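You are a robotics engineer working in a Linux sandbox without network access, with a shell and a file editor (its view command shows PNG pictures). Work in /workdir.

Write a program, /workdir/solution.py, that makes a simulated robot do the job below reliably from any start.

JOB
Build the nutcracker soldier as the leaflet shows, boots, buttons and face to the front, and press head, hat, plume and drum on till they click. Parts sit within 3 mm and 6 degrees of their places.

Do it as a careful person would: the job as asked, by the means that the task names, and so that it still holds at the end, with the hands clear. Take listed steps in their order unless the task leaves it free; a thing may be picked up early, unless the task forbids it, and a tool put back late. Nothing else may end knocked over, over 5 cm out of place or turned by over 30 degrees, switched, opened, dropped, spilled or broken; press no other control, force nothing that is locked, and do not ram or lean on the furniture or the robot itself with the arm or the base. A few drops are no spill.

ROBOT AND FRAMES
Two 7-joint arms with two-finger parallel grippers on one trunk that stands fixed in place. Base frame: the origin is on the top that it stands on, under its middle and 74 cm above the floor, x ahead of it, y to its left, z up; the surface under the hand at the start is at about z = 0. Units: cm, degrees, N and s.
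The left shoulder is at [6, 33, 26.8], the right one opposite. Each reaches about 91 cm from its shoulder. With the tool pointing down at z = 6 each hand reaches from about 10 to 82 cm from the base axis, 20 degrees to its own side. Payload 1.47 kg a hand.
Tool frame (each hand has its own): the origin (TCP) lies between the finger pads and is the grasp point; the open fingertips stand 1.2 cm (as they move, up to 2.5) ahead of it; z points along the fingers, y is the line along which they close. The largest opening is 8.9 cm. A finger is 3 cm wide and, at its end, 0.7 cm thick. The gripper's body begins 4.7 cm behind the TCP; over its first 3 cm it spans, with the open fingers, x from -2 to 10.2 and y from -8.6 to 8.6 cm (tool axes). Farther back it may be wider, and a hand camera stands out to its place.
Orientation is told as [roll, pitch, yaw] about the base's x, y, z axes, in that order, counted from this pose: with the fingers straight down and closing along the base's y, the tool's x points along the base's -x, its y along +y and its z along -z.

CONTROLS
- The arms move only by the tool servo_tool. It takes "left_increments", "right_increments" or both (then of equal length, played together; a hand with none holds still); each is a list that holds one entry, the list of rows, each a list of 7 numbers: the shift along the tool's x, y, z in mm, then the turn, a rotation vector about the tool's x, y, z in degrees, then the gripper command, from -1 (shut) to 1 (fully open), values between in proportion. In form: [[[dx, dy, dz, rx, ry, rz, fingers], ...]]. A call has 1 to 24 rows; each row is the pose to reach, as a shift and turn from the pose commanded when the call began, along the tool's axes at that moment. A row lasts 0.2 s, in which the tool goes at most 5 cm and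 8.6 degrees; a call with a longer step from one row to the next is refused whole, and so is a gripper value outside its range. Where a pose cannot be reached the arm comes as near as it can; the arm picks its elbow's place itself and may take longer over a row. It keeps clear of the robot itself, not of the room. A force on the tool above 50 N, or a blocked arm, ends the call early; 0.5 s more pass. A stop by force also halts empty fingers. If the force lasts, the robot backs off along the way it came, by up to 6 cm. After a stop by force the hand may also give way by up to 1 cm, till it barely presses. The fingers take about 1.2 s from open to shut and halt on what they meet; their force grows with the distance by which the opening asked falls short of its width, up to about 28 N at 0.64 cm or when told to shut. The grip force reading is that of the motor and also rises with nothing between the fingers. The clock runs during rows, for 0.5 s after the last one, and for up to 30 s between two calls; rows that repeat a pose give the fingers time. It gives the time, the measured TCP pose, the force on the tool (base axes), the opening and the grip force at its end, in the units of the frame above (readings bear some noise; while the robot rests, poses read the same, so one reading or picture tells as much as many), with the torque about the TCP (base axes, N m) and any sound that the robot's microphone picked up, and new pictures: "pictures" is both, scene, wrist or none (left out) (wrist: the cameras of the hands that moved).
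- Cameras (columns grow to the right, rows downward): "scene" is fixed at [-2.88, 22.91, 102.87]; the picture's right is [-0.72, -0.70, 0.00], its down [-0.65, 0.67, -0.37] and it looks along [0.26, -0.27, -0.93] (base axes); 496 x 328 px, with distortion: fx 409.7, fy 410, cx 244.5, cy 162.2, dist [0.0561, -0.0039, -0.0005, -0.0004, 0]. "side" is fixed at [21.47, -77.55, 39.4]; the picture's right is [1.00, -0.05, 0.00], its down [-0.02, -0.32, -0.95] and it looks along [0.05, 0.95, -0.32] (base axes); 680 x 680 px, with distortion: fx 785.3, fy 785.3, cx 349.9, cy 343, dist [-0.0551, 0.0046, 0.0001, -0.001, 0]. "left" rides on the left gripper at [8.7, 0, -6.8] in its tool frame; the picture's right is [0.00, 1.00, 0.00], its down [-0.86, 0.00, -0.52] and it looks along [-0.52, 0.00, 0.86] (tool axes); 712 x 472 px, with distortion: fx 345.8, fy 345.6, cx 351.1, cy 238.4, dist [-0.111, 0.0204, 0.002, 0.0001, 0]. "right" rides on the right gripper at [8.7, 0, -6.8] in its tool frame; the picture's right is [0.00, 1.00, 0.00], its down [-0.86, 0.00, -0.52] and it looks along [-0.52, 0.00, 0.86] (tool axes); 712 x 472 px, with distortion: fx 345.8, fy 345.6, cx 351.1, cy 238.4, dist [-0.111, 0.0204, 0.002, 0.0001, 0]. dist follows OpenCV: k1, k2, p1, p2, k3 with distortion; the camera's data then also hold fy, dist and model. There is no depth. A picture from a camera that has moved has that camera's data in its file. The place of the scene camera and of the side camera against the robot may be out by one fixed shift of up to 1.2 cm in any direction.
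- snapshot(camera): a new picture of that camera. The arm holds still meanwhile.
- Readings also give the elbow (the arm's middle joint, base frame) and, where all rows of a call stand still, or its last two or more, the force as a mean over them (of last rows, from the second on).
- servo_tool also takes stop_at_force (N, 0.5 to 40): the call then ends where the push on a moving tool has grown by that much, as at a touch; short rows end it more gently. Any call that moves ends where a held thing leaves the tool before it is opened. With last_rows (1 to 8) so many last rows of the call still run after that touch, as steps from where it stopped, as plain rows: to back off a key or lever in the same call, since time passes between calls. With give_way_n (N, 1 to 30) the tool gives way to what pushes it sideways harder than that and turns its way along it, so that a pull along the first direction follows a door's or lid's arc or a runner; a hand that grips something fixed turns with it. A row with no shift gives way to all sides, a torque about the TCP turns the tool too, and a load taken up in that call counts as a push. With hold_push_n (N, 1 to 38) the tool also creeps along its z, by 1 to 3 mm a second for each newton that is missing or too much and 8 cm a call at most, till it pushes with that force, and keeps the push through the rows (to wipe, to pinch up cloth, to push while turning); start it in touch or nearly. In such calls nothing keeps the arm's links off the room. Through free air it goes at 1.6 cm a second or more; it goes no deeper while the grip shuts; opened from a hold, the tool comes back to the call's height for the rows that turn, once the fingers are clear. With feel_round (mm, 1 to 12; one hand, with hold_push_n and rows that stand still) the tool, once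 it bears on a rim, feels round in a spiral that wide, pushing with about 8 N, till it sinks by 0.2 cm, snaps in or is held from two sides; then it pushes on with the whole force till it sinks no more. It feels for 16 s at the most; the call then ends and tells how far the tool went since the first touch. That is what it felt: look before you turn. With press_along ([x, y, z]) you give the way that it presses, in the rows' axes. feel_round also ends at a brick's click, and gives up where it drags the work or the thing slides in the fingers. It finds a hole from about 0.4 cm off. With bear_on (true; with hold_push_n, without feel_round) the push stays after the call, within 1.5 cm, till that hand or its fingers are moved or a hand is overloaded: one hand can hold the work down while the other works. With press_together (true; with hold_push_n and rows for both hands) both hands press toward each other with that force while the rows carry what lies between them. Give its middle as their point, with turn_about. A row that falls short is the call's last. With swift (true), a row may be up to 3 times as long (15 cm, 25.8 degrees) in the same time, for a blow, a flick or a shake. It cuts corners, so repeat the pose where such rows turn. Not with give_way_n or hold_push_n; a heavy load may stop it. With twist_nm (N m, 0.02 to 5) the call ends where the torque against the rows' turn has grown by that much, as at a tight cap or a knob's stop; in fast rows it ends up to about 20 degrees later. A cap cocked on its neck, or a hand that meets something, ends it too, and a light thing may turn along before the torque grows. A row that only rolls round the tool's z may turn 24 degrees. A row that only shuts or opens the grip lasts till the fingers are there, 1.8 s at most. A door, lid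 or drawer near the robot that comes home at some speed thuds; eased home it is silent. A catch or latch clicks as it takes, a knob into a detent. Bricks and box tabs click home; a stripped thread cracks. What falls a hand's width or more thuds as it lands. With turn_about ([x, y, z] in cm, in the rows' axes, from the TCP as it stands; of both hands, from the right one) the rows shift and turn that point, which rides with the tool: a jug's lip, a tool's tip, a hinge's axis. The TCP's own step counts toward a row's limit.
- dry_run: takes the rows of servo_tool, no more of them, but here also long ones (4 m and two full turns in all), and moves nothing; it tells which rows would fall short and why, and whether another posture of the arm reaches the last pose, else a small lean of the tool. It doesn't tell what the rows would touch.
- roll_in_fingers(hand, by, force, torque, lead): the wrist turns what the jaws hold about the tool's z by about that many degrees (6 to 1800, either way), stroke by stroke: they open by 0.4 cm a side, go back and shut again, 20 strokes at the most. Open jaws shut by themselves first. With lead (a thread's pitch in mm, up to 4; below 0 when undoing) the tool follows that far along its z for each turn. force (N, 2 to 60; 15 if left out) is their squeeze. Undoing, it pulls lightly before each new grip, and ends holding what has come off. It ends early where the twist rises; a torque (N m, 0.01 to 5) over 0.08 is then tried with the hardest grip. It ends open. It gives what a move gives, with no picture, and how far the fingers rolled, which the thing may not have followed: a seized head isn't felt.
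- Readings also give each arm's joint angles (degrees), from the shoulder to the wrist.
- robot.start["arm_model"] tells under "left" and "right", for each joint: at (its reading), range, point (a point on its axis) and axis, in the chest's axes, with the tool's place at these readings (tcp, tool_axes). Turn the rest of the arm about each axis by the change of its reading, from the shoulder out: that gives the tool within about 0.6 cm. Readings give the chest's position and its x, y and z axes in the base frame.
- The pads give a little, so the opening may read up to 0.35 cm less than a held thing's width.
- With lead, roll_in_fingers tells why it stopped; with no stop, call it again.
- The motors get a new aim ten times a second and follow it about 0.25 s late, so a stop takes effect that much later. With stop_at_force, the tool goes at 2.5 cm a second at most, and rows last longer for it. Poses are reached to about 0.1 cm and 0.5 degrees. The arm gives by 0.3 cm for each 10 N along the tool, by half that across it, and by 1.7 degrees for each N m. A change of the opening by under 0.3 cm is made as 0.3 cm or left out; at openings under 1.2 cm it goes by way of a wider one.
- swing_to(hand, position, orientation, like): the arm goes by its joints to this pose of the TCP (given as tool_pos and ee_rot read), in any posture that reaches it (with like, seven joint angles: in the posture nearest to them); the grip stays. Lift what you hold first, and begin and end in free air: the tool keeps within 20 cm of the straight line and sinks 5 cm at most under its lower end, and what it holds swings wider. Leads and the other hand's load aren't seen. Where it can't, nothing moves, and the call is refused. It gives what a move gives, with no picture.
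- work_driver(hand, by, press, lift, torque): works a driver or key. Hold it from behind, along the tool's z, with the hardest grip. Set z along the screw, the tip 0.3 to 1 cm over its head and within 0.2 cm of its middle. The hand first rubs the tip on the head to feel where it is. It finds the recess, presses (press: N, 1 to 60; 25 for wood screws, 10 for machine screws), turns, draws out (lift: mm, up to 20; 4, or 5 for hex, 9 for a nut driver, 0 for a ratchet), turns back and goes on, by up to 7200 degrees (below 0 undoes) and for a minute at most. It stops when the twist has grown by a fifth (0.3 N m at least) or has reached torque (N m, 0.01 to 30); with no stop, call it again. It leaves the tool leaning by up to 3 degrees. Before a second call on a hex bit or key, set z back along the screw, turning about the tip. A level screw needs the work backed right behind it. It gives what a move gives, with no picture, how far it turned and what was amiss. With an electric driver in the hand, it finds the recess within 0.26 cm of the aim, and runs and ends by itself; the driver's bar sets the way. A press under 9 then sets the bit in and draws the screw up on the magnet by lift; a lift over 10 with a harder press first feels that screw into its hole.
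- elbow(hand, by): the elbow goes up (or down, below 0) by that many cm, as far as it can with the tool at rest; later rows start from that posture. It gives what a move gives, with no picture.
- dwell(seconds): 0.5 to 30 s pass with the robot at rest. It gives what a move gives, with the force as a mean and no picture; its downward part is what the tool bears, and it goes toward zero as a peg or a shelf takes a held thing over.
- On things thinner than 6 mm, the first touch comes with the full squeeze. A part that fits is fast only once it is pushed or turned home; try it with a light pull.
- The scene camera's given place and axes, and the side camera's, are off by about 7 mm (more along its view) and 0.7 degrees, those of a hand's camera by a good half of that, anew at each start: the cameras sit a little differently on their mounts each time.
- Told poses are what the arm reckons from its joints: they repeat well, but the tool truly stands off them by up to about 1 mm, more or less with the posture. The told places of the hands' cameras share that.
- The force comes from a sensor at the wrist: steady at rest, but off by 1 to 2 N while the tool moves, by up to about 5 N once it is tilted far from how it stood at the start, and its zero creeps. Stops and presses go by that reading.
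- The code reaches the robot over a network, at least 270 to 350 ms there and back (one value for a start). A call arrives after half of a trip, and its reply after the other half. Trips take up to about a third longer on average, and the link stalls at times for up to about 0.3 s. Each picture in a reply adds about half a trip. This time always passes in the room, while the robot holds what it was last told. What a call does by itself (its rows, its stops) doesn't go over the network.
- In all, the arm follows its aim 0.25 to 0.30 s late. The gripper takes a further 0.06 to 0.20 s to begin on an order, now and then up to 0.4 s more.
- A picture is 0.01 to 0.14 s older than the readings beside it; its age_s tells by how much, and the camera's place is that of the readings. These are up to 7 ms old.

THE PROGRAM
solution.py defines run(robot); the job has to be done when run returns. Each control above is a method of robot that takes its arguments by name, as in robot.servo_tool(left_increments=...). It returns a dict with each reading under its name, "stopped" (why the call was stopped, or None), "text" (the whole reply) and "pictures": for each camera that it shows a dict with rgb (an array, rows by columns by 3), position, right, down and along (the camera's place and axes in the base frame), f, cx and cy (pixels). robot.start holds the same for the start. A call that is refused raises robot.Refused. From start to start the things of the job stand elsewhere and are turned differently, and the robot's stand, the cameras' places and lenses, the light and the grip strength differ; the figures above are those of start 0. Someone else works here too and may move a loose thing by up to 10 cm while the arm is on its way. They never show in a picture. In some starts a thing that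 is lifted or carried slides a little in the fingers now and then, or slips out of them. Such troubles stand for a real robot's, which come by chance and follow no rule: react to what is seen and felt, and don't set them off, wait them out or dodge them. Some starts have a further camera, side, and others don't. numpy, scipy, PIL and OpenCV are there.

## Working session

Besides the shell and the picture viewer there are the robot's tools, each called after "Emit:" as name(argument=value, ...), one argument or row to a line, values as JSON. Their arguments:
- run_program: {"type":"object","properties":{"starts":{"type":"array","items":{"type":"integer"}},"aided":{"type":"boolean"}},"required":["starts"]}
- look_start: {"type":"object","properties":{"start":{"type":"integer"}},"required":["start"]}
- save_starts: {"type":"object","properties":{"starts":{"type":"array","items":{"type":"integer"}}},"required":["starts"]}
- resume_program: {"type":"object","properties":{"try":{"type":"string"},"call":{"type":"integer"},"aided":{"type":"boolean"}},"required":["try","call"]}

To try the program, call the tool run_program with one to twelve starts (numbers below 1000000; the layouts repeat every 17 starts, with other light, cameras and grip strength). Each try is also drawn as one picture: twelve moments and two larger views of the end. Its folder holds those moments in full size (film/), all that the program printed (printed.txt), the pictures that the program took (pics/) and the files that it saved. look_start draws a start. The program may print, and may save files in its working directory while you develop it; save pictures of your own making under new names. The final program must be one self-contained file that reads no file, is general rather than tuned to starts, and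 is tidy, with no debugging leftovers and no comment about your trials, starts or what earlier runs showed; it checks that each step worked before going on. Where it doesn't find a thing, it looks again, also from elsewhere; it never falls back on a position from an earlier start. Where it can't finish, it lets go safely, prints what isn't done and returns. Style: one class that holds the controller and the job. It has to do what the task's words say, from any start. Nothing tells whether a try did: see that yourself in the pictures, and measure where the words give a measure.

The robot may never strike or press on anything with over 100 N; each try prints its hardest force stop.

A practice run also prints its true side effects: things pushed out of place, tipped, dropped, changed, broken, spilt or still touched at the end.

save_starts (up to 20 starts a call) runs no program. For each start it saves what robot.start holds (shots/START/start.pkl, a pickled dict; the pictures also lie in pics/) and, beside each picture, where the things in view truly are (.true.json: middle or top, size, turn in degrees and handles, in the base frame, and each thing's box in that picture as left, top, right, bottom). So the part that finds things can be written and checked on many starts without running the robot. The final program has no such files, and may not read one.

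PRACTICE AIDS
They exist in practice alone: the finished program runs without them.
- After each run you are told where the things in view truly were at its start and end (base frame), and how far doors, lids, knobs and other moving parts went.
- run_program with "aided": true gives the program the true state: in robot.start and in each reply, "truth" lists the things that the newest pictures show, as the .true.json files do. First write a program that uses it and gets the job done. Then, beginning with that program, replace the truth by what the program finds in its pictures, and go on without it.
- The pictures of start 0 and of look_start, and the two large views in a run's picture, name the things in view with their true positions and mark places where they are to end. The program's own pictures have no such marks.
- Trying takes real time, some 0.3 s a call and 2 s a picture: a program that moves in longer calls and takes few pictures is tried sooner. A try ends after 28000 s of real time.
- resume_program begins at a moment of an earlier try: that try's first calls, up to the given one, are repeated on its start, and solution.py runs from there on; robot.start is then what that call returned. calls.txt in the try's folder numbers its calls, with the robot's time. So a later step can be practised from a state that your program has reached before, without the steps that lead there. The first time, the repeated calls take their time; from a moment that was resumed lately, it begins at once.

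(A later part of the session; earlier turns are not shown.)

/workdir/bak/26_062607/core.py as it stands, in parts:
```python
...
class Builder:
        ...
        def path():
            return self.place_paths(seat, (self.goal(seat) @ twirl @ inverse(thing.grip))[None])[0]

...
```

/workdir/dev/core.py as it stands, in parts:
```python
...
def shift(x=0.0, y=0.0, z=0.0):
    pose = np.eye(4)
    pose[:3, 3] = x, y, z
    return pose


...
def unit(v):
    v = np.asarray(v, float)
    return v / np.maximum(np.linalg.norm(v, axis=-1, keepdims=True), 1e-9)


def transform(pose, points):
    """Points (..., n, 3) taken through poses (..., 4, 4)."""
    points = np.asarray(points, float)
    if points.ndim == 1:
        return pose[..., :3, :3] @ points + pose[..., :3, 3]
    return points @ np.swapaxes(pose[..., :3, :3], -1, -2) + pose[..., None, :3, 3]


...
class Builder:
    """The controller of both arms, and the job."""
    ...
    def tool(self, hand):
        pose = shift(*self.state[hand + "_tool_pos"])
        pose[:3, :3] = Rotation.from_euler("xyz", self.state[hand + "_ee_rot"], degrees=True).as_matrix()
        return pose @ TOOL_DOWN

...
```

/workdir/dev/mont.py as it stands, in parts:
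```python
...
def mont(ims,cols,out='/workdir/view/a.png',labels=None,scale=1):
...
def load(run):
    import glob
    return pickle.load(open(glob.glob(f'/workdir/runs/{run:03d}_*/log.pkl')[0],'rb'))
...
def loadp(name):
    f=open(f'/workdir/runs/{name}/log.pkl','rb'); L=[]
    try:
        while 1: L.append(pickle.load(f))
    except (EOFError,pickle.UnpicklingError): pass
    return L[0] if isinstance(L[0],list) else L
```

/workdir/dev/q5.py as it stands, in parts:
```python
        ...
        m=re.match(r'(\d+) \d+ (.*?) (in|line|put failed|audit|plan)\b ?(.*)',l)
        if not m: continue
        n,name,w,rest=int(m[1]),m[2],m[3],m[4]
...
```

```bash
cd /workdir/dev; sed -i "s/        if not m: continue/        if not m or 'STOP' in l: continue/" q5.py; python q5.py 014 3 | tail -n +10;  grep -E "^(4[5-9]|5[0-9]|6[0-9]|7[0-9]|80) .* in " ../runs/014_start14/notes.txt | cut -c1-120
```

```text
start16 other leg miss  4      part err [ 0.01 -0.01] base err [ 0.01 -0.02] tilt 0.2 yaw 0.1  h 1.205
start16 drum      miss 13 FAIL part err [0.03 0.05] base err [0.05 0.02] tilt 0.8 yaw 0.0  h 1.2
start16 misses [0, 4, 0, 0, 1, 0, 0, 0, 0, 13, 0]
start2 misses [0, 0, 0, 0, 0, 0, 1, 0]
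start3 other leg miss 13 FAIL part err [-0.01 -0.03] base err [-0.01  0.  ] tilt 0.1 yaw 0.2  h 1.19
start3 one leg   miss 13 FAIL part err [-0.02 -0.05] base err [0.01 0.01] tilt 0.4 yaw -2.4  h 1.16
start3 coat      miss 13 FAIL part err [0.02 0.02] base err [ 0.   -0.03] tilt 0.1 yaw -60.6  h 1.33
start3 coat      miss 13 FAIL part err [0.02 0.02] base err [ 0.01 -0.03] tilt 0.2 yaw -60.6  h 1.35
start3 drum      miss  3      part err [0.03 0.01] base err [-0.01 -0.08] tilt 0.0 yaw 0.0  h 1.2
start3 misses [0, 13, 0, 13, 1, 13, 13, 0, 0, 0, 0, 0, 1, 3]
start4 staff     miss  4      part err [ 0.2  -0.02] base err [0.03 0.  ] tilt 0.0 yaw 0.0  h 1.1549999999999998
start4 misses [0, 0, 0, 0, 0, 0, 4, 0]
start6 one leg   miss  3      part err [ 0.07 -0.01] base err [0.01 0.01] tilt 0.5 yaw -2.4  h 1.12
start6 staff     miss  4      part err [0.06 0.12] base err [-0.01  0.02] tilt 0.1 yaw 0.0  h 1.1400000000000001
start6 misses [3, 0, 0, 0, 0, 0, 0, 0, 4, 0]
start8 one leg   miss  8      part err [0.01 0.02] base err [-0.   -0.01] tilt 1.0 yaw -0.7  h 1.1549999999999998
start8 misses [8]
start9 other leg miss  4      part err [0.   0.05] base err [ 0.1  -0.03] tilt 0.0 yaw -2.1  h 1.18
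start9 staff     miss  7      part err [0.03 0.06] base err [0.03 0.03] tilt 0.9 yaw 0.0  h 1.16
start9 misses [0, 4, 0, 0, 0, 0, 2, 7, 0]
47 188 other leg in [-0.03  0.05 -1.15  0.06  0.16 -0.04] [ 0.5 -0.4  0.2] 1.15
50 194 other leg in [ 0.11 -0.02 -1.09 -0.08 -0.37 -0.13] [ 0.2 -0.5  0.2] 1.10
53 199 other leg in [-0.04 -0.02 -1.15  0.21  0.12  0.03] [-0.7  0.1  0.1] 1.15
56 205 other leg in [ 0.04  0.04 -1.13 -0.17 -0.19  0.01] [ 0.  -0.2 -0.2] 1.13
59 211 other leg in [ 0.05  0.   -1.19  0.12  0.21  0.1 ] [-0.2 -0.1  0.4] 1.19
62 216 other leg in [-0.02  0.01 -1.15 -0.19 -0.18  0.06] [-0.3 -0.6  0.2] 1.16
65 222 other leg in [-0.04  0.07 -1.24  0.12  0.09 -0.45] [ 0.  -0.4 -0.1] 1.24
68 228 other leg in [ 0.12 -0.01 -1.19 -0.16 -0.21  0.07] [ 0.3 -0.2  0.9] 1.19
71 233 other leg in [ 0.03 -0.04 -1.22  0.18  0.11  0.09] [-0.6 -0.3 -0.1] 1.22
74 239 other leg in [ 0.04  0.11 -1.15 -0.19 -0.15  0.15] [0.3 0.  0.5] 1.16
77 245 other leg in [ 0.07 -0.07 -1.17  0.03  0.25  0.02] [-0.1 -0.1 -0.2] 1.17
80 250 other leg in [-0.01 -0.03 -1.25 -0.02  0.07 -0.09] [-0.3 -0.2  0.5] 1.25
```

```bash
cd /workdir/dev; cat > q6.py <<'EOF'
from rp import *
import re
rows=[]
for run in sorted(glob.glob('/workdir/runs/%s*'%sys.argv[1])):
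    run=os.path.basename(run); L=loadp(run); R={r['n']:r for t,r in L[1:]}; k=0; prev=None; seq=0
    for l in open(f'/workdir/runs/{run}/notes.txt'):
        m=re.match(r'(\d+) \d+ (.*?) (in|plan|put failed) (.*)',l+' ')
        if not m or 'STOP' in l: continue
        if m[3]!='in': k=0; seq+=1; continue
        n,name,h=int(m[1]),m[2],float(l.split()[-1]); kind=name.split()[-1]
        if prev==n-1: continue
        prev=n; B=R[n]['belief']; p=B[name][0]
        S=[(B[s.base][0]@s.offset,s.base) for s in STEPS[kind]]+([(B['rack'][0]@shift(x,*RACK_HOLES[kind]),'rack') for x in(-3,3)] if kind in RACK_HOLES else [])
        g,base=min(S,key=lambda s:np.linalg.norm(s[0][:2,3]-p[:2,3])); d=p[:2,3]-g[:2,3]
        if np.linalg.norm(d)>1 or kind=='arm' or (kind=='coat' and h>1.28): continue
        b=Builder.__new__(Builder); b.state=R[n]; T=b.tool(B[name][1]); fx=unit(T[:2,0]+T[:2,2]*0.001) if abs(T[2,0])<.9 else unit(T[:2,2]); cam=unit(transform(T,CAMERA_MOUNT[:3,3])[:2]-p[:2,3])
        rows.append((run[9:],seq,kind,base,k,d@cam,cam[0]*d[1]-cam[1]*d[0],h)); k+=1
pickle.dump(rows,open('rows.pkl','wb'))
import matplotlib; matplotlib.use('Agg')
EOF
python q6.py 014 2>&1 | tail -1; cat > q7.py <<'EOF'
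import pickle,numpy as np,cv2
from mont import mont
rows=pickle.load(open('rows.pkl','rb')); ims=[];lab=[]
def plot(rs,l):
    im=np.full((300,300,3),255,np.uint8)
    for r in (.1,.2): cv2.circle(im,(150,150),int(r*550),(200,200,200))
    for r in rs:
        p=(int(150+550*r[5]),int(150-550*r[6])); ok=r[7]<1
        cv2.circle(im,p,4,(0,160,0) if ok else (220,0,0),-1)
        if not ok: cv2.putText(im,'%d'%round(100*(r[7]-1)),(p[0]+4,p[1]),0,.35,(0,0,0))
    cv2.putText(im,l,(3,14),0,.45,(0,0,200)); ims.append(im)
for kinds in (['leg'],['staff'],['drum'],['coat','head','hat','plume']): plot([r for r in rows if r[2] in kinds and r[4]==0],'first '+','.join(kinds))
seqs={}
for r in rows: seqs.setdefault(r[:4],[]).append(r)
for k,v in seqs.items():
    if len(v)>4: plot(v,' '.join(map(str,k)))
mont(ims,5)
EOF
python q7.py
```

```text
ModuleNotFoundError: No module named 'matplotlib'
```

View /workdir/view/a.png

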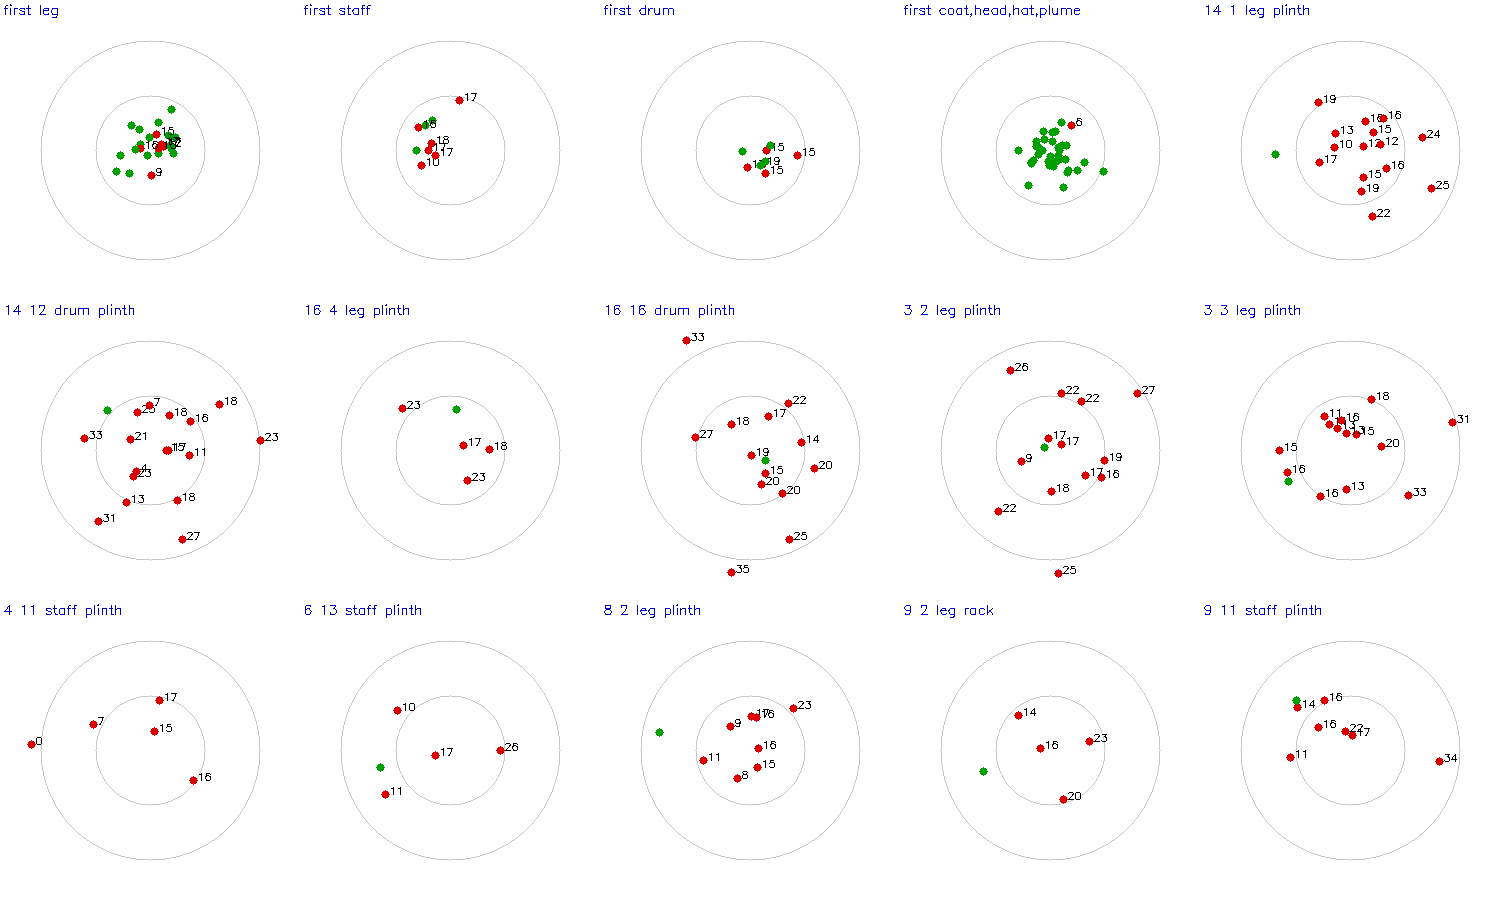

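```bash
cd /workdir/dev && wc -l p*.py && cat p0_head.py p0b_shapes.py p1_class.py
```

```text
   273 p0_head.py
   431 p0b_shapes.py
    18 p1_class.py
   398 p2_motion.py
   292 p3_vision.py
   347 p4_job.py
   359 p5_do.py
  2118 total
"""Builds the nutcracker soldier with two arms.

Lengths are in cm and angles in degrees. Poses are 4 x 4 matrices in the base frame. In a
part's own frame z runs up its axis from its lowest point and its front faces -y.
"""
from itertools import product
from types import SimpleNamespace as Record

import cv2
import numpy as np
from scipy import ndimage
from scipy.spatial import ConvexHull
from scipy.spatial.distance import cdist
from scipy.spatial.transform import Rotation

HANDS = ("left", "right")
OTHER = {"left": "right", "right": "left"}
X, Y, Z = np.eye(3)
TOOL_DOWN = np.diag([-1.0, 1.0, -1.0, 1.0])
FULL_OPENING = 8.9
TRAVEL_FLOOR = 30.0  # a hand and its load swing above this height
HAND_MARGIN = 0.7    # room wanted round the body of a hand
ARM_MARGIN = 1.5     # room wanted round the links of an arm
PARKED = np.array([80.0, -6.0, -135.0, 38.0, 0.0, 135.0, 0.0])  # joints: high up on the arm's own side
TABLE_MIDDLE, TABLE_HALF = np.array([27.0, 8.0]), np.array([33.0, 48.0])

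# Paints. ROOM is any dull colour, ANY is any colour at all, and the last two are patterns.
TABLE, GREEN, RED, BLUE, BLACK, WHITE, GOLD, WOOD, SKIN, HOLE, ROOM, ANY, BUSY, BRUSHES = range(14)

# A paint's colour as logarithms against the table's: lightness, red/green and blue/green.
# Then its spread in lightness, in depth of colour and in hue.
COLOURS = np.array([[-0.03, 0.002, -0.003, 0.20, 0.04, 0.025], [-0.38, -0.45, -0.30, 0.32, 0.17, 0.05],
                    [-0.60, 0.95, 0.04, 0.34, 0.25, 0.07], [-0.65, -0.21, 0.31, 0.27, 0.16, 0.06],
                    [-0.95, 0.00, 0.035, 0.34, 0.07, 0.05], [0.33, 0.012, -0.03, 0.27, 0.045, 0.03],
                    [-0.40, 0.22, -0.68, 0.38, 0.19, 0.06], [0.10, 0.13, -0.23, 0.32, 0.05, 0.035],
                    [0.00, 0.19, -0.20, 0.36, 0.07, 0.045], [-1.20, 0.00, -0.01, 0.30, 0.30, 0.30]])


# ---------------------------------------------------------------------------- geometry

def shift(x=0.0, y=0.0, z=0.0):
    pose = np.eye(4)
    pose[:3, 3] = x, y, z
    return pose


def turn(axis, degrees):
    pose = np.eye(4)
    pose[:3, :3] = cv2.Rodrigues(np.asarray(axis, float) * np.radians(degrees))[0]
    return pose


def frame(x_axis, y_axis, z_axis, origin):
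    pose = np.eye(4)
    pose[:3] = np.column_stack([x_axis, y_axis, z_axis, origin])
    return pose


def inverse(pose):
    return np.linalg.inv(pose)


def unit(v):
    v = np.asarray(v, float)
    return v / np.maximum(np.linalg.norm(v, axis=-1, keepdims=True), 1e-9)


def transform(pose, points):
    """Points (..., n, 3) taken through poses (..., 4, 4)."""
    points = np.asarray(points, float)
    if points.ndim == 1:
        return pose[..., :3, :3] @ points + pose[..., :3, 3]
    return points @ np.swapaxes(pose[..., :3, :3], -1, -2) + pose[..., None, :3, 3]


def rotation_vector(pose):
    """The turn of poses (..., 4, 4) as rotation vectors in degrees."""
    flat = Rotation.from_matrix(pose[..., :3, :3].reshape(-1, 3, 3)).as_rotvec(degrees=True)
    return flat.reshape(pose.shape[:-2] + (3,))


def gap(a, b):
    """Distance and angle between poses."""
    step = inverse(a) @ b
    return (np.linalg.norm(step[..., :3, 3], axis=-1),
            np.linalg.norm(rotation_vector(step), axis=-1))


def angle_between(u, v):
    return np.degrees(np.arccos(np.clip(np.sum(unit(u) * unit(v), -1), -1, 1)))


def wrap(degrees):
    return (degrees + 180.0) % 360.0 - 180.0


def densify(path, length, angle):
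    """Waypoints (..., k, 4, 4) with poses put in between, at most so far apart."""
    path = np.asarray(path)
    poses = [path[..., 0, :, :]]
    for k in range(path.shape[-3] - 1):
        a, b = path[..., k, :, :], path[..., k + 1, :, :]
        step = inverse(a) @ b
        spin = rotation_vector(step)
        count = int(np.ceil(max(np.linalg.norm(step[..., :3, 3], axis=-1).max() / length,
                                np.linalg.norm(spin, axis=-1).max() / angle, 1e-3)))
        for share in np.arange(1, count + 1) / count:
            part = np.broadcast_to(np.eye(4), step.shape).copy()
            part[..., :3, 3] = share * step[..., :3, 3]
            part[..., :3, :3] = Rotation.from_rotvec(
                share * spin.reshape(-1, 3), degrees=True).as_matrix().reshape(part[..., :3, :3].shape)
            poses.append(a @ part)
    return np.stack(poses, axis=-3)


# ----------------------------------------------------------------------- convex solids

def solid(points, paint):
    """The convex hull of the points, with its planes, edges and triangles."""
    points = np.asarray(points, float)
    hull = ConvexHull(points)
    planes = hull.equations
    face, corner = np.nonzero(hull.neighbors > np.arange(len(planes))[:, None])
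    sides = np.stack([planes[face], planes[hull.neighbors[face, corner]]], 1)
    ends = hull.simplices[face[:, None], (corner[:, None] + [1, 2]) % 3]
    bend = angle_between(sides[:, 0, :3], sides[:, 1, :3])
    centre = (points.min(0) + points.max(0)) / 2
    return Record(pose=np.eye(4), paint=paint, points=points, centre=centre,
                  reach=np.linalg.norm(points - centre, axis=1).max(),
                  planes=np.unique(planes.round(5), axis=0).astype(np.float32),
                  ends=points[ends[bend > 0.5]], sides=sides[bend > 0.5], sharp=bend[bend > 0.5] > 55,
                  triangles=points[hull.simplices], normals=planes[:, :3])


def lathe(profile, paint=ROOM, at=np.eye(4), arc=None, sides=28):
    """A profile of (radius, z) turned about the z axis; an arc is counted from the front."""
    if arc is None:
        angles = np.arange(sides) * 2 * np.pi / sides
    else:
        angles = np.radians(np.linspace(*arc, 3 + int((arc[1] - arc[0]) / 12)))
    swell = 2 / (1 + np.cos((angles[1] - angles[0]) / 2))
    return solid(transform(at, [(swell * radius * np.sin(angle), -swell * radius * np.cos(angle), z)
                                for radius, z in profile for angle in angles]), paint)


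def rod(z0, z1, radius, paint=ROOM, at=np.eye(4), arc=None, sides=28):
    return lathe([(radius, z0), (radius, z1)], paint, at, arc, sides)


def block(xs, ys, zs, paint=ROOM, at=np.eye(4), rounding=0.0):
    spans = np.array([xs, ys, zs], float)
    signs = np.array(list(product((-1, 1), repeat=3)))
    corners = spans.mean(1) + signs * ((spans[:, 1] - spans[:, 0]) / 2 - rounding)
    outward = unit(list(product((0, 1), repeat=3))[1:]) * 1.04 if rounding else np.zeros((1, 3))
    return solid(transform(at, (corners[:, None] + rounding * signs[:, None] * outward).reshape(-1, 3)), paint)


def placed(solids, pose):
    return [Record(**{**vars(one), "pose": pose @ one.pose}) for one in solids]


def in_chunks(function, items, size):
    """A function of many items, worked out a few at a time to save memory."""
    return np.concatenate([function(items[first:first + size]) for first in range(0, max(len(items), 1), size)])


def distance_to(solids, points, horizon=12.0):
    """Signed distance from points (..., 3) to the nearest solid, cut off at the horizon."""
    centres = np.reshape([transform(one.pose, one.centre) for one in solids], (-1, 3))
    reaches = np.array([one.reach for one in solids])

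    def measure(flat):
        nearest = np.full(len(flat), horizon)
        outside = np.maximum(flat.min(0, initial=1e9) - centres, centres - flat.max(0, initial=-1e9)).max(1)
        close = np.flatnonzero(outside < reaches + horizon)
        for k, away in zip(close, cdist(centres[close], flat) - reaches[close, None]):
            one, near = solids[k], np.flatnonzero(away < nearest)
            local = (flat[near] - one.pose[:3, 3]) @ one.pose[:3, :3]
            signed = (one.planes[:, :3] @ local.T + one.planes[:, 3:]).max(0)
            nearest[near] = np.minimum(nearest[near], np.maximum(signed, away[near]))
        return nearest

    return in_chunks(measure, points.reshape(-1, 3), 20000).reshape(points.shape[:-1])


def cast(solids, camera, spots):
    """Depth, paint and surface normal (camera axes) of what is seen at the spots (n, 2)."""
    rays = np.column_stack([spots, np.ones(len(spots))]).astype(np.float32)
    lengths = np.linalg.norm(rays, axis=1)
    rise = rays @ camera[2, :3]
    depth = -camera[2, 3] / np.minimum(rise, -1e-3)
    on_table = np.abs(transform(camera, rays * depth[:, None])[:, :2] - TABLE_MIDDLE) < TABLE_HALF
    paint = np.where(on_table.all(1), TABLE, ROOM)
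    normal = np.tile(camera[2, :3], (len(rays), 1))
    into_camera = inverse(camera)
    for one in solids:
        pose = into_camera @ one.pose
        centre = transform(pose, one.centre)
        near = np.flatnonzero(np.maximum(rays @ centre / lengths, 0) ** 2 > centre @ centre - one.reach ** 2)
        if not len(near):
            continue
        facing = (one.planes[:, :3] @ pose[:3, :3].T).astype(np.float32)
        offset = one.planes[:, 3] - facing @ pose[:3, 3].astype(np.float32)
        nearness = (facing / -np.where(np.abs(offset) < 1e-5, 1e-5, offset)[:, None]) @ rays[near].T
        front = offset > 0
        if not front.any() or front.all():
            continue
        enter = nearness[front].min(0)
        hit = (enter > nearness[~front].max(0)) & (enter * depth[near] > 1)
        depth[near[hit]], paint[near[hit]] = 1 / enter[hit], one.paint
        normal[near[hit]] = facing[front][nearness[front][:, hit].argmin(0)]
    return depth, paint, normal


def outline(one, eye, spacing):
    """Points along a solid's sharp edges and its silhouette from the eye, with their directions."""
    facing = one.sides @ np.append(transform(inverse(one.pose), eye), 1) > 0
    ends = one.ends[(facing[:, 0] != facing[:, 1]) | (facing.all(1) & one.sharp)]
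    lengths = np.linalg.norm(ends[:, 1] - ends[:, 0], axis=1)
    stations = np.arange(spacing / 2, lengths.sum(), spacing)
    edge = np.searchsorted(np.cumsum(lengths), stations)
    along = unit(ends[edge, 1] - ends[edge, 0])
    points = ends[edge, 1] - (np.cumsum(lengths)[edge] - stations)[:, None] * along
    return transform(one.pose, points), along @ one.pose[:3, :3].T


# ------------------------------------------------------------------- the robot's shape

CAMERA_MOUNT = shift(8.7, 0, -6.8) @ turn(Y, -31.1) @ turn(Z, 90)

# The camera post between the arms, and the feet of the arms.
STAND = [rod(0, 8.6, 5.4, sides=16), block((-12.6, 7.9), (-2.8, 2.8), (8.4, 11.2)),
         rod(0, 90, 2.1, at=shift(-0.3, 0, 10.5) @ turn(Y, -15.0), sides=12)]
STAND += [one for y in (33, -33) for one in placed(
    [rod(0, 1.2, 6.5, sides=16), rod(0, 24, 5.0, sides=16), block((-10, 0), (-3, 3), (0, 6))], shift(6, y))]
LINK = block((-5, 5), (-5, 5), (-5, 5), rounding=3.5)


def fingertip(opening):
    """How far the fingertips stand ahead of the TCP: the fingers ride on swinging links."""
    return np.sqrt(5.47 ** 2 - (opening / 2 - 0.95) ** 2) - 3.0


def hand_balls(opening):
    """Balls (x, y, z, radius) in the tool frame that cover a hand and the room it needs."""
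    tip, half = fingertip(opening), opening / 2
    knuckle = np.array([half + 1.1, tip - 4.1])
    corner = np.array([np.interp(opening, [0, 4.5, 8.9], [4.4, 6.3, 7.7]),
                       np.interp(opening, [0, 4.5, 8.9], [-4.1, -4.8, -6.5])])
    finger = [(x, half + 0.33, tip - back, 0.36)
              for x in (-1.25, -0.42, 0.42, 1.25) for back in (0.33, 1.0, 1.8, 2.6, 3.4)]
    finger += [(x, half + 0.8, tip - back, 0.65) for x in (-0.35, 0.35) for back in (1.5, 2.3, 3.1)]
    finger += [(x, knuckle[0] - 0.2, knuckle[1] - back, 0.85) for x in (-0.8, 0.8) for back in (0, 1.3)]
    finger += [(0, *(knuckle + share * (corner - knuckle)), 1.2) for share in (0.33, 0.66, 1.0)]
    body = [(x, y, -5.9, 1.3) for x in (-1.0, 0.4, 1.8) for y in (0.7, 2.2, 3.7)]
    body += [(0.3, 2.5, -8.0, 3.0), (0.2, 1.6, -11.0, 3.7), (0, 0.8, -14.0, 4.1),
             (0, 0.9, -17.0, 4.3), (-4.3, 0.7, -9.2, 1.9), (-4.3, 0.7, -10.8, 1.9),
             (9.5, 0, -8.0, 2.3), (7.2, 0, -9.9, 1.0), (5.3, 0, -11.0, 1.0)]
    side = np.vstack([finger, np.array(body) + [0, 0, 0, HAND_MARGIN]])
    return np.vstack([side, (side * [1, -1, 1, 1])[side[:, 1] > 0]])


def hand_solids(opening):
    """What a hand hides from a camera, in the tool frame."""
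    tip, half = fingertip(opening), opening / 2
    solids = [block((-2.3, 3.1), (-5.2, 5.2), (-22, -4.5)), block((3, 11.4), (-2, 2), (-12, -9.5))]
    for side in (-1, 1):
        solids.append(block((-1.7, 1.7), sorted(side * np.array([half - 0.15, half + 0.9])), (tip - 4, tip + 0.2)))
        solids.append(block((-1.1, 1.1), sorted(side * np.array([half, half + 1.5])), (tip - 4, tip - 0.7)))
        solids.append(block((-1.7, 1.7), sorted(side * np.array([half, half + 3.6])), (-6, tip - 3.1)))
    return solids


# --------------------------------------------------------------------------- the things

def rounded(radius, z, bend):
    """The profile of a rounded end at z; the bend is below 0 at a lower end."""
    return [(radius - abs(bend) * (1 - np.cos(angle)), z - bend * (1 - np.sin(angle)))
            for angle in np.radians([0, 30, 60, 90])]


def peg(root, end, radius=0.4, chamfer=0.1, at=np.eye(4)):
    profile = [(radius, root), (radius, end - np.sign(end - root) * chamfer), (radius - chamfer, end)]
    return lathe(profile, SKIN, at, sides=16)


def bore(x, y, z, radius):
    return rod(z - 0.1, z + 0.003, radius, HOLE, shift(x, y), sides=16)


def dot(radius, degrees, z, size, paint):
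    """A round mark on a cylinder, so many degrees from its front."""
    ring = np.arange(12) * np.pi / 6
    angles = np.radians(degrees) + size * np.cos(ring) / radius
    return solid(np.column_stack([radius * np.sin(angles), -radius * np.cos(angles),
                                  z + size * np.sin(ring)]), paint)


def bound(z0, z1, radius, at=np.eye(4)):
    return rod(z0, z1, radius, at=at, sides=16)


DIRECTIONS = unit([step for step in product(range(-3, 4), repeat=3) if max(np.abs(step)) == 3]).astype(np.float32)


def exposed(solids, points):
    """From which of the directions (d, n) no solid hides the points."""
    hidden = np.zeros((len(DIRECTIONS), len(points)), bool)
    for one in solids:
        outside = (points @ one.planes[:, :3].T + one.planes[:, 3]).astype(np.float32)
        for row, rate in zip(hidden, DIRECTIONS @ one.planes[:, :3].T + 1e-5):
            crossing = -outside / rate
            row |= crossing[:, rate < 0].max(1, initial=0) < crossing[:, rate > 0].min(1)
    return ~hidden


def sampled(solids, whole, grain):
    """Points about a grain apart on the bare surface of some solids of a whole."""
    random = np.random.default_rng(0)
    surface = []
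    for one in solids:
        areas = np.linalg.norm(np.cross(*(one.triangles[:, 1:] - one.triangles[:, :1]).swapaxes(0, 1)), axis=1) / 2
        face = np.searchsorted(np.cumsum(areas), np.arange(grain ** 2 / 2, areas.sum(), grain ** 2))
< truncated lines 333-456 >
... for, with the regions of those that are only in the way.
THINGS = ("plinth", "rack", "leaflet", "tin", "staff", "plume", "coat", "hat", "drum", "head",
          "one leg", "other leg", "one arm", "other arm", "glass")
REGIONS = {"leaflet": ((42, 74), (-14, 26)), "tin": ((18, 54), (-54, -26)), "glass": ((18, 56), (42, 74))}
RACK_HOLES = {"leg": (-7, RACK_TOP - 1.3), "arm": (0, 0.5), "staff": (7, 0.5), "plume": (7, RACK_TOP - 1.2)}
# Where fingertips press on a part that clicks: the height on it and their opening.
PRESS_AT = {"head": (3.8, 1.4), "hat": (3.8, 0.0), "plume": (3.6, 0.5), "drum": (2.77, 0.0)}
PARTS_REGION = ((-6, 62), (-42, 58))


def seat_on(base, offset, depth, way=Z, clicks=False, any_spin=False):
    """Where a part goes: its pose on a base, how deep its joint is and the way out of it."""
    return Record(base=base, offset=offset, depth=depth, way=way, clicks=clicks, any_spin=any_spin)


# The steps of the leaflet.
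STEPS = {
    "leg": [seat_on("plinth", shift(x, 0.8, PLINTH_TOP - 1.3), 1.3) for x in (1.25, -1.25)],
    "coat": [seat_on("plinth", shift(0, 0.8, 8.8), 1.3)],
    "arm": [seat_on("coat", turn(Z, side) @ shift(3.45, 0, -0.9), 1.6, way=X) for side in (0, 180)],
    "head": [seat_on("coat", shift(z=6.4), 1.3, clicks=True)],
    "hat": [seat_on("head", shift(z=3.8), 1.3, clicks=True)],
    "plume": [seat_on("hat", shift(z=2.6), 1.2, clicks=True)],
    "staff": [seat_on("plinth", shift(-5.6, -1.2, 0.5), 1.3)],
    "drum": [seat_on("plinth", shift(4.3, -2.8, PLINTH_TOP), 1.3, clicks=True)],
}


# ------------------------------------------------------------------------------ grasps

GAPE, RELEASE = 1.6, 1.1  # how much wider than a part the fingers open to take it and to let it go
# Where a peg is tried, beside its place as seen. The figure rides up over an arm's peg that is a
# little high, but is pushed away by one that is low.
PEG_OFFSETS = np.array([(0, 0, 0)] + [turn(Z, angle)[:3, 0] * radius for radius, first in ((0.1, 30), (0.18, 0))
                                      for angle in first + np.array([0, 120, 240, 60, 180, 300])])
ARM_OFFSETS = np.array([(0, 0, 0.09), (0, 0, 0.17), (0, 0, 0.03), (0, 0.08, 0.12), (0, -0.08, 0.12), (0, 0, 0.26)])
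SLANTS = np.arange(-120, 121, 15)
AZIMUTHS = np.arange(0, 360, 15)


def grasp_choices(shape_, pose):
    """Tool poses in a part's frame by slant, azimuth and place on the pads, and their costs.

    The fingers always close across the part's axis. Of a part that lies at this pose, one
    azimuth has them close level.
    """
    tip = fingertip(shape_.width)
    places = np.array([shift(aside, 0, hold) for hold in shape_.holds for aside in np.arange(-1.5, 1.6, 0.15)])
    planar = places @ spins(Y, SLANTS)[:, None] @ TOOL_DOWN @ shift(z=1.2 - tip)
    x, _, z = np.moveaxis(transform(inverse(planar), np.outer(np.arange(*shape_.shaft, 0.1), Z)), -1, 0)
    inside = np.minimum(np.minimum(1.5 - np.abs(x), tip - z), z - tip + 3.8).clip(0, 0.7)
    contact = inside.sum(-1) / 7
    cost = np.where((contact > 0.35) & (inside.max(-1) > 0.38), 1.1 / (contact + 0.05), np.inf)
    body = hand_balls(shape_.width)
    body = body[body[:, 2] < -4]
    cost[(distance_to(shape_.bounds, transform(planar, body[:, :3])) < body[:, 3] - 0.4).any(-1)] = np.inf
    level = np.degrees(np.arctan2(pose[2, 1], pose[2, 0])) if abs(pose[2, 2]) < 0.97 else 0.0
    grasps = spins(Z, AZIMUTHS + (level + 7.5) % 15 - 7.5)[:, None] @ planar[:, None]
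    cost = np.repeat(cost[:, None] + np.abs(SLANTS + 5)[:, None, None] / 120, len(AZIMUTHS), 1)
    proud = shape_.points[np.hypot(*shape_.points[:, :2].T) > shape_.width / 2 + 0.1]
    for some, their_cost in zip(grasps.reshape(-1, *grasps.shape[2:]), cost.reshape(-1, cost.shape[2])):
        x, y, z = np.moveaxis(transform(inverse(some), proud), -1, 0)
        their_cost[((np.abs(x) < 1.8) & (np.abs(y) > shape_.width / 2 + 0.1) & (z < tip + 0.3)).any(-1)] = np.inf
    eye = transform(grasps, CAMERA_MOUNT[:3, 3]) - [0, 0, shape_.holds[0]]
    front, easy = shape_.front
    cost += np.maximum(angle_between(eye, front) - easy, 0) / 30 + np.maximum(35 - angle_between(eye, Z), 0) / 25
    return grasps, cost


def moved_by(poses, steps):
    """Poses (..., 4, 4) shifted by steps (..., 3) along the base's axes."""
    poses = np.array(poses)
    poses[..., :3, 3] += steps
    return poses


# ---------------------------------------------------------------------------- pictures

# How far (cm and degrees) a camera may be off in one picture, and on its mount.
ARM_SLACK = np.array([0.025] * 3 + [0.035] * 3)
MOUNT_SLACK = np.array([0.35, 0.35, 0.6, 0.35, 0.35, 0.35])
# How far a held part may be off: when just taken, in a firm grip, and once it has slid in the fingers.
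TAKEN = np.array([0.12, 0.06, 0.08, 0.6, 0.6, 5.0])
FIRM = np.array([0.03, 0.03, 0.03, 0.3, 0.3, 1.0])
SLIPPED = np.array([0.3, 0.05, 0.5, 0.6, 5.0, 6.0])
EDGE_WEIGHT = 1.0  # per pixel squared; neighbouring edge points share their errors
GRID_STEP = 1 / 190
GRID = np.stack(np.meshgrid(np.arange(-215, 216), np.arange(-135, 136)), -1) * GRID_STEP


def to_pixels(view, spots):
    """Pixels for spots, which are (x / z, y / z) in the camera's axes."""
    k1, k2, p1, p2, k3 = view.distortion
    x, y = spots[..., 0], spots[..., 1]
    r = x * x + y * y
    scale = 1 + r * (k1 + r * (k2 + r * k3))
    bent = np.stack([x * scale + 2 * p1 * x * y + p2 * (r + 2 * x * x),
                     y * scale + 2 * p2 * x * y + p1 * (r + 2 * y * y)], -1)
    return (bent * view.focal + view.middle).astype(np.float32)


def in_picture(view, spots, border):
    pixels = to_pixels(view, spots)
    return ((pixels > border) & (pixels < np.array(view.rgb.shape[1::-1]) - 1 - border)
            & (np.abs(spots) < 1.25)).all(-1)


def tones(rgb):
    logs = np.log(np.maximum(rgb, 0).astype(np.float32) + 10)
    return np.stack([logs.mean(-1), logs[..., 0] - logs[..., 1], logs[..., 2] - logs[..., 1]], -1)


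def paint_costs(tone):
    """How unlikely tones (..., 3) are for each paint up to ANY, along a new first axis."""
    costs = []
    for light, red, blue, *spreads in COLOURS.tolist():
        along = unit([red, blue]).tolist()
        d_red, d_blue = tone[..., 1] - red, tone[..., 2] - blue
        offsets = tone[..., 0] - light, d_red * along[0] + d_blue * along[1], d_blue * along[0] - d_red * along[1]
        square = sum((offset / spread) ** 2 for offset, spread in zip(offsets, spreads))
        costs.append(np.minimum(3.5 * np.log1p(square / 4) + float(np.log(np.prod(spreads))), 0))
    costs.append(np.minimum.reduce([costs[paint] for paint in (TABLE, BLACK, WHITE, WOOD, SKIN)]))
    costs.append(np.minimum.reduce(costs))
    return np.array(costs, np.float32)


def rate_colours(view):
    """Fills in the cost of each paint over the grid, against the table as this picture shows it."""
    pixels = to_pixels(view, GRID)
    tone = tones(cv2.remap(cv2.GaussianBlur(view.rgb, (0, 0), 0.7), pixels, None, cv2.INTER_LINEAR))
    bare = (view.behind == TABLE) & (view.depth > 0)
    bare = bare if bare.sum() > 2000 else view.depth > 20
    hue = np.median(tone[bare], axis=0)[1:]
    bare &= np.abs(tone[..., 1:] - hue).sum(-1) < 0.15
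    usual = np.median(tone[bare], axis=0)
    local, offset = np.zeros_like(tone[::4, ::4]), (tone - usual)[::4, ::4]
    for tolerance in (0.6, 0.3, 0.2):
        weight = bare[::4, ::4, None] * np.exp(-((offset - local)[..., :1] / tolerance) ** 2)
        local = (ndimage.gaussian_filter(weight * offset, (6, 6, 0))
                 / (ndimage.gaussian_filter(weight, (6, 6, 0)) + 0.03))
    view.table = usual + local
    costs = paint_costs(tone - cv2.resize(view.table, tone.shape[1::-1]))
    slope = ndimage.gaussian_filter(ndimage.gaussian_gradient_magnitude(tone[..., 0], 1.0), 1.5)
    reddening = ndimage.white_tophat(ndimage.gaussian_filter(tone[..., 1], 1.0), 15)
    patterns = np.clip([np.log(slope / 0.022 + 1e-3), (reddening - 0.05) / 0.06], -1.0, 2.0)
    view.costs = np.concatenate([costs, np.take_along_axis(costs, view.behind[None], 0) - patterns]).astype(np.float16)


def grid_cells(camera, points):
    """The grid cell in which each point appears (0 if in none), and its depth."""
    seen = transform(inverse(camera).astype(np.float32), points)
    depth = np.maximum(seen[..., 2], 1)
    rows, columns = GRID.shape[:2]
    column_ = (seen[..., 0] / (depth * GRID_STEP) + columns / 2).astype(int)
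    row = (seen[..., 1] / (depth * GRID_STEP) + rows / 2).astype(int)
    inside = (column_ > 0) & (column_ < columns) & (row > 0) & (row < rows) & (depth > 3)
    return np.where(inside, row * columns + column_, 0), depth


def gain_at(view, paints, cells, depth):
    """How much better the paints explain these cells than what is known to be there."""
    costs = view.costs.reshape(len(view.costs), -1)
    gain = costs[view.behind.ravel()[cells], cells].astype(np.float32) - costs[paints, cells]
    free = view.depth.ravel()[cells] > depth - 0.4
    return np.clip(gain, -3, 3) * free, free


def model_edges(solids, scene, view, camera):
    """The edges that these solids should show in the view, with the paints on either side."""
    pixel = 1 / view.focal[0]
    eye = camera[:3, 3]
    spacing = 4 * pixel * np.linalg.norm(transform(solids[0].pose, solids[0].centre) - eye)
    points, along = map(np.vstack, zip(*[outline(one, eye, spacing) for one in solids]))
    seen = transform(inverse(camera), points)
    spots = seen[:, :2] / np.maximum(seen[:, 2:], 0.1)
    keep = (seen[:, 2] > 3) & in_picture(view, spots, 6)
    points, seen, spots, along = points[keep], seen[keep], spots[keep], along[keep] @ camera[:3, :3]
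    across = unit(along[:, :2] - spots * along[:, 2:])[:, ::-1] * [1, -1]
    probes = spots + pixel * np.array([-1.8, -0.4, 0, 0.4, 1.8])[:, None, None] * across
    depth, paint, normal = (found.reshape(5, len(spots), *found.shape[1:])
                            for found in cast(scene, camera, probes.reshape(-1, 2)))
    contrast = ((paint[1] != paint[3]) | (angle_between(normal[1], normal[3]) > 60)
                | (np.abs(depth[1] - depth[3]) > 1))
    keep = (depth[2] > seen[:, 2] - 0.12) & (paint[0] == paint[1]) & (paint[3] == paint[4]) & contrast
    return Record(points=points[keep], spots=spots[keep], across=across[keep], paints=paint[::4, keep])


def match_edges(view, edges, reach):
    """Finds each edge in the picture within so many pixels: sets its 'found' and its 'weight'."""
    pixel, count = 1 / view.focal[0], len(edges.spots)
    offsets = np.arange(-reach - 3, reach + 3.1, 0.5)
    probes = edges.spots[:, None] + pixel * offsets[:, None] * edges.across[:, None]
    aside = 1.2 * pixel * edges.across[:, None, ::-1] * [-1, 1]
    profile = np.mean([cv2.remap(view.rgb, to_pixels(view, probes + side * aside), None, cv2.INTER_CUBIC,
                                 borderMode=cv2.BORDER_REPLICATE) for side in (-1, 0, 1)], axis=0)
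    slope = 2 * np.linalg.norm(ndimage.gaussian_filter1d(profile, 1.6, axis=1, order=1), axis=2)
    strength = slope / (profile.mean(2) + 30)
    table = cv2.remap(view.table, np.float32((edges.spots[:, None] - GRID[0, 0]) / (4 * GRID_STEP) - 0.4), None,
                      cv2.INTER_LINEAR, borderMode=cv2.BORDER_REPLICATE)
    costs, each = paint_costs(tones(profile) - table), np.arange(count)
    doubt = 0
    for paints, step in zip(np.minimum(edges.paints, ANY), (4, -4)):
        excess = np.roll(costs[paints, each] - costs[ANY], step, axis=1)
        doubt += np.minimum(excess, np.where(np.isin(paints, (TABLE, ROOM)), 2.0, 4.0)[:, None])
    peaks = (slope >= np.roll(slope, 1, 1)) & (slope > np.roll(slope, -1, 1)) & (np.abs(offsets) <= reach)
    merit = peaks * np.minimum(strength, 0.1) * np.exp(-(offsets / reach) ** 2 - 0.4 * doubt)
    best = merit.argmax(1).clip(1, len(offsets) - 2)
    before, here, after = (slope[each, best + step] for step in (-1, 0, 1))
    offset = offsets[best] + 0.25 * (before - after) / np.minimum(before - 2 * here + after, -1e-6)
    edges.found = edges.spots + pixel * offset.clip(-reach, reach)[:, None] * edges.across
    edges.weight = (np.clip((strength[each, best] - 0.015) / 0.04, 0, 1) * (merit[each, best] > 0)
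                    / (1 + (doubt[each, best] / 4) ** 2))


def edge_rates(view, edges, pose):
    """Sets the edges' misses in pixels; gives their rates for the thing, the view and the mount."""
    seen = transform(pose, edges.points)
    spots = seen[:, :2] / seen[:, 2:]
    edges.miss = view.focal[0] * np.sum((edges.found - spots) * edges.across, 1)
    rate = view.focal[0] * np.column_stack([edges.across, -np.sum(edges.across * spots, 1)]) / seen[:, 2:]
    own = rate @ pose[:3, :3]
    camera = -np.hstack([rate, np.radians(np.cross(seen, rate))])
    return np.hstack([own, np.radians(np.cross(edges.points, own)), camera, camera])


def twist(six):
    """A pose from a shift and a rotation vector."""
    return shift(*six[:3]) @ turn(six[3:], 1.0)


def untwist(pose):
    return np.concatenate([pose[:3, 3], rotation_vector(pose)])


def spins(axis, degrees):
    poses = np.tile(np.eye(4), (len(degrees), 1, 1))
    poses[:, :3, :3] = Rotation.from_rotvec(np.outer(degrees, axis), degrees=True).as_matrix()
    return poses


def distinct(shape_, poses, merit, count):
    """The indices of the best poses that differ clearly from each other."""
    marks = transform(poses, [(0, 0, 0), (0, 0, shape_.height), (0, 0 if shape_.turns_freely else -2, 0)])
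    chosen, merit = [], np.array(merit, float)
    while len(chosen) < count and np.isfinite(merit).any():
        chosen.append(merit.argmax())
        merit[np.linalg.norm(marks - marks[chosen[-1]], axis=2).max(1) < 1.2] = -np.inf
    return np.array(chosen)


def resting(shape_, rests):
    """Poses on the table for rests (n, 5): x and y of the key, heading, tilt and spin."""
    poses = spins(Z, rests[:, 2]) @ spins(X, rests[:, 3]) @ spins(Z, rests[:, 4])
    poses[:, :2, 3] = rests[:, :2] - shape_.key[1] * poses[:, :2, 2]
    poses[:, 2, 3] = -(poses[:, 2, :3] @ shape_.corners.T).min(1)
    return poses


class Builder:
    """The controller of both arms, and the job."""

    def __init__(self, robot):
        self.robot = robot
        self.state = robot.start
        self.arms = {hand: self.read_arm(hand) for hand in HANDS}
        self.asked = {hand: FULL_OPENING for hand in HANDS}
        self.aim = {hand: self.tool(hand) for hand in HANDS}
        self.landings = {hand: 1 for hand in HANDS}
        self.mount = {hand: CAMERA_MOUNT for hand in HANDS}
        self.random = np.random.default_rng(0)
        self.snaps = 0
        self.failures = []
        self.things = {name: Record(name=name, kind=name.split()[-1], shape=SHAPES[name.split()[-1]], pose=None,
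                                    views=[], lost=False, studied=False, hand=None, grip=None, taken=None,
                                    seat=None, clicked=False, fault=0.0, corrections=0) for name in THINGS}
```

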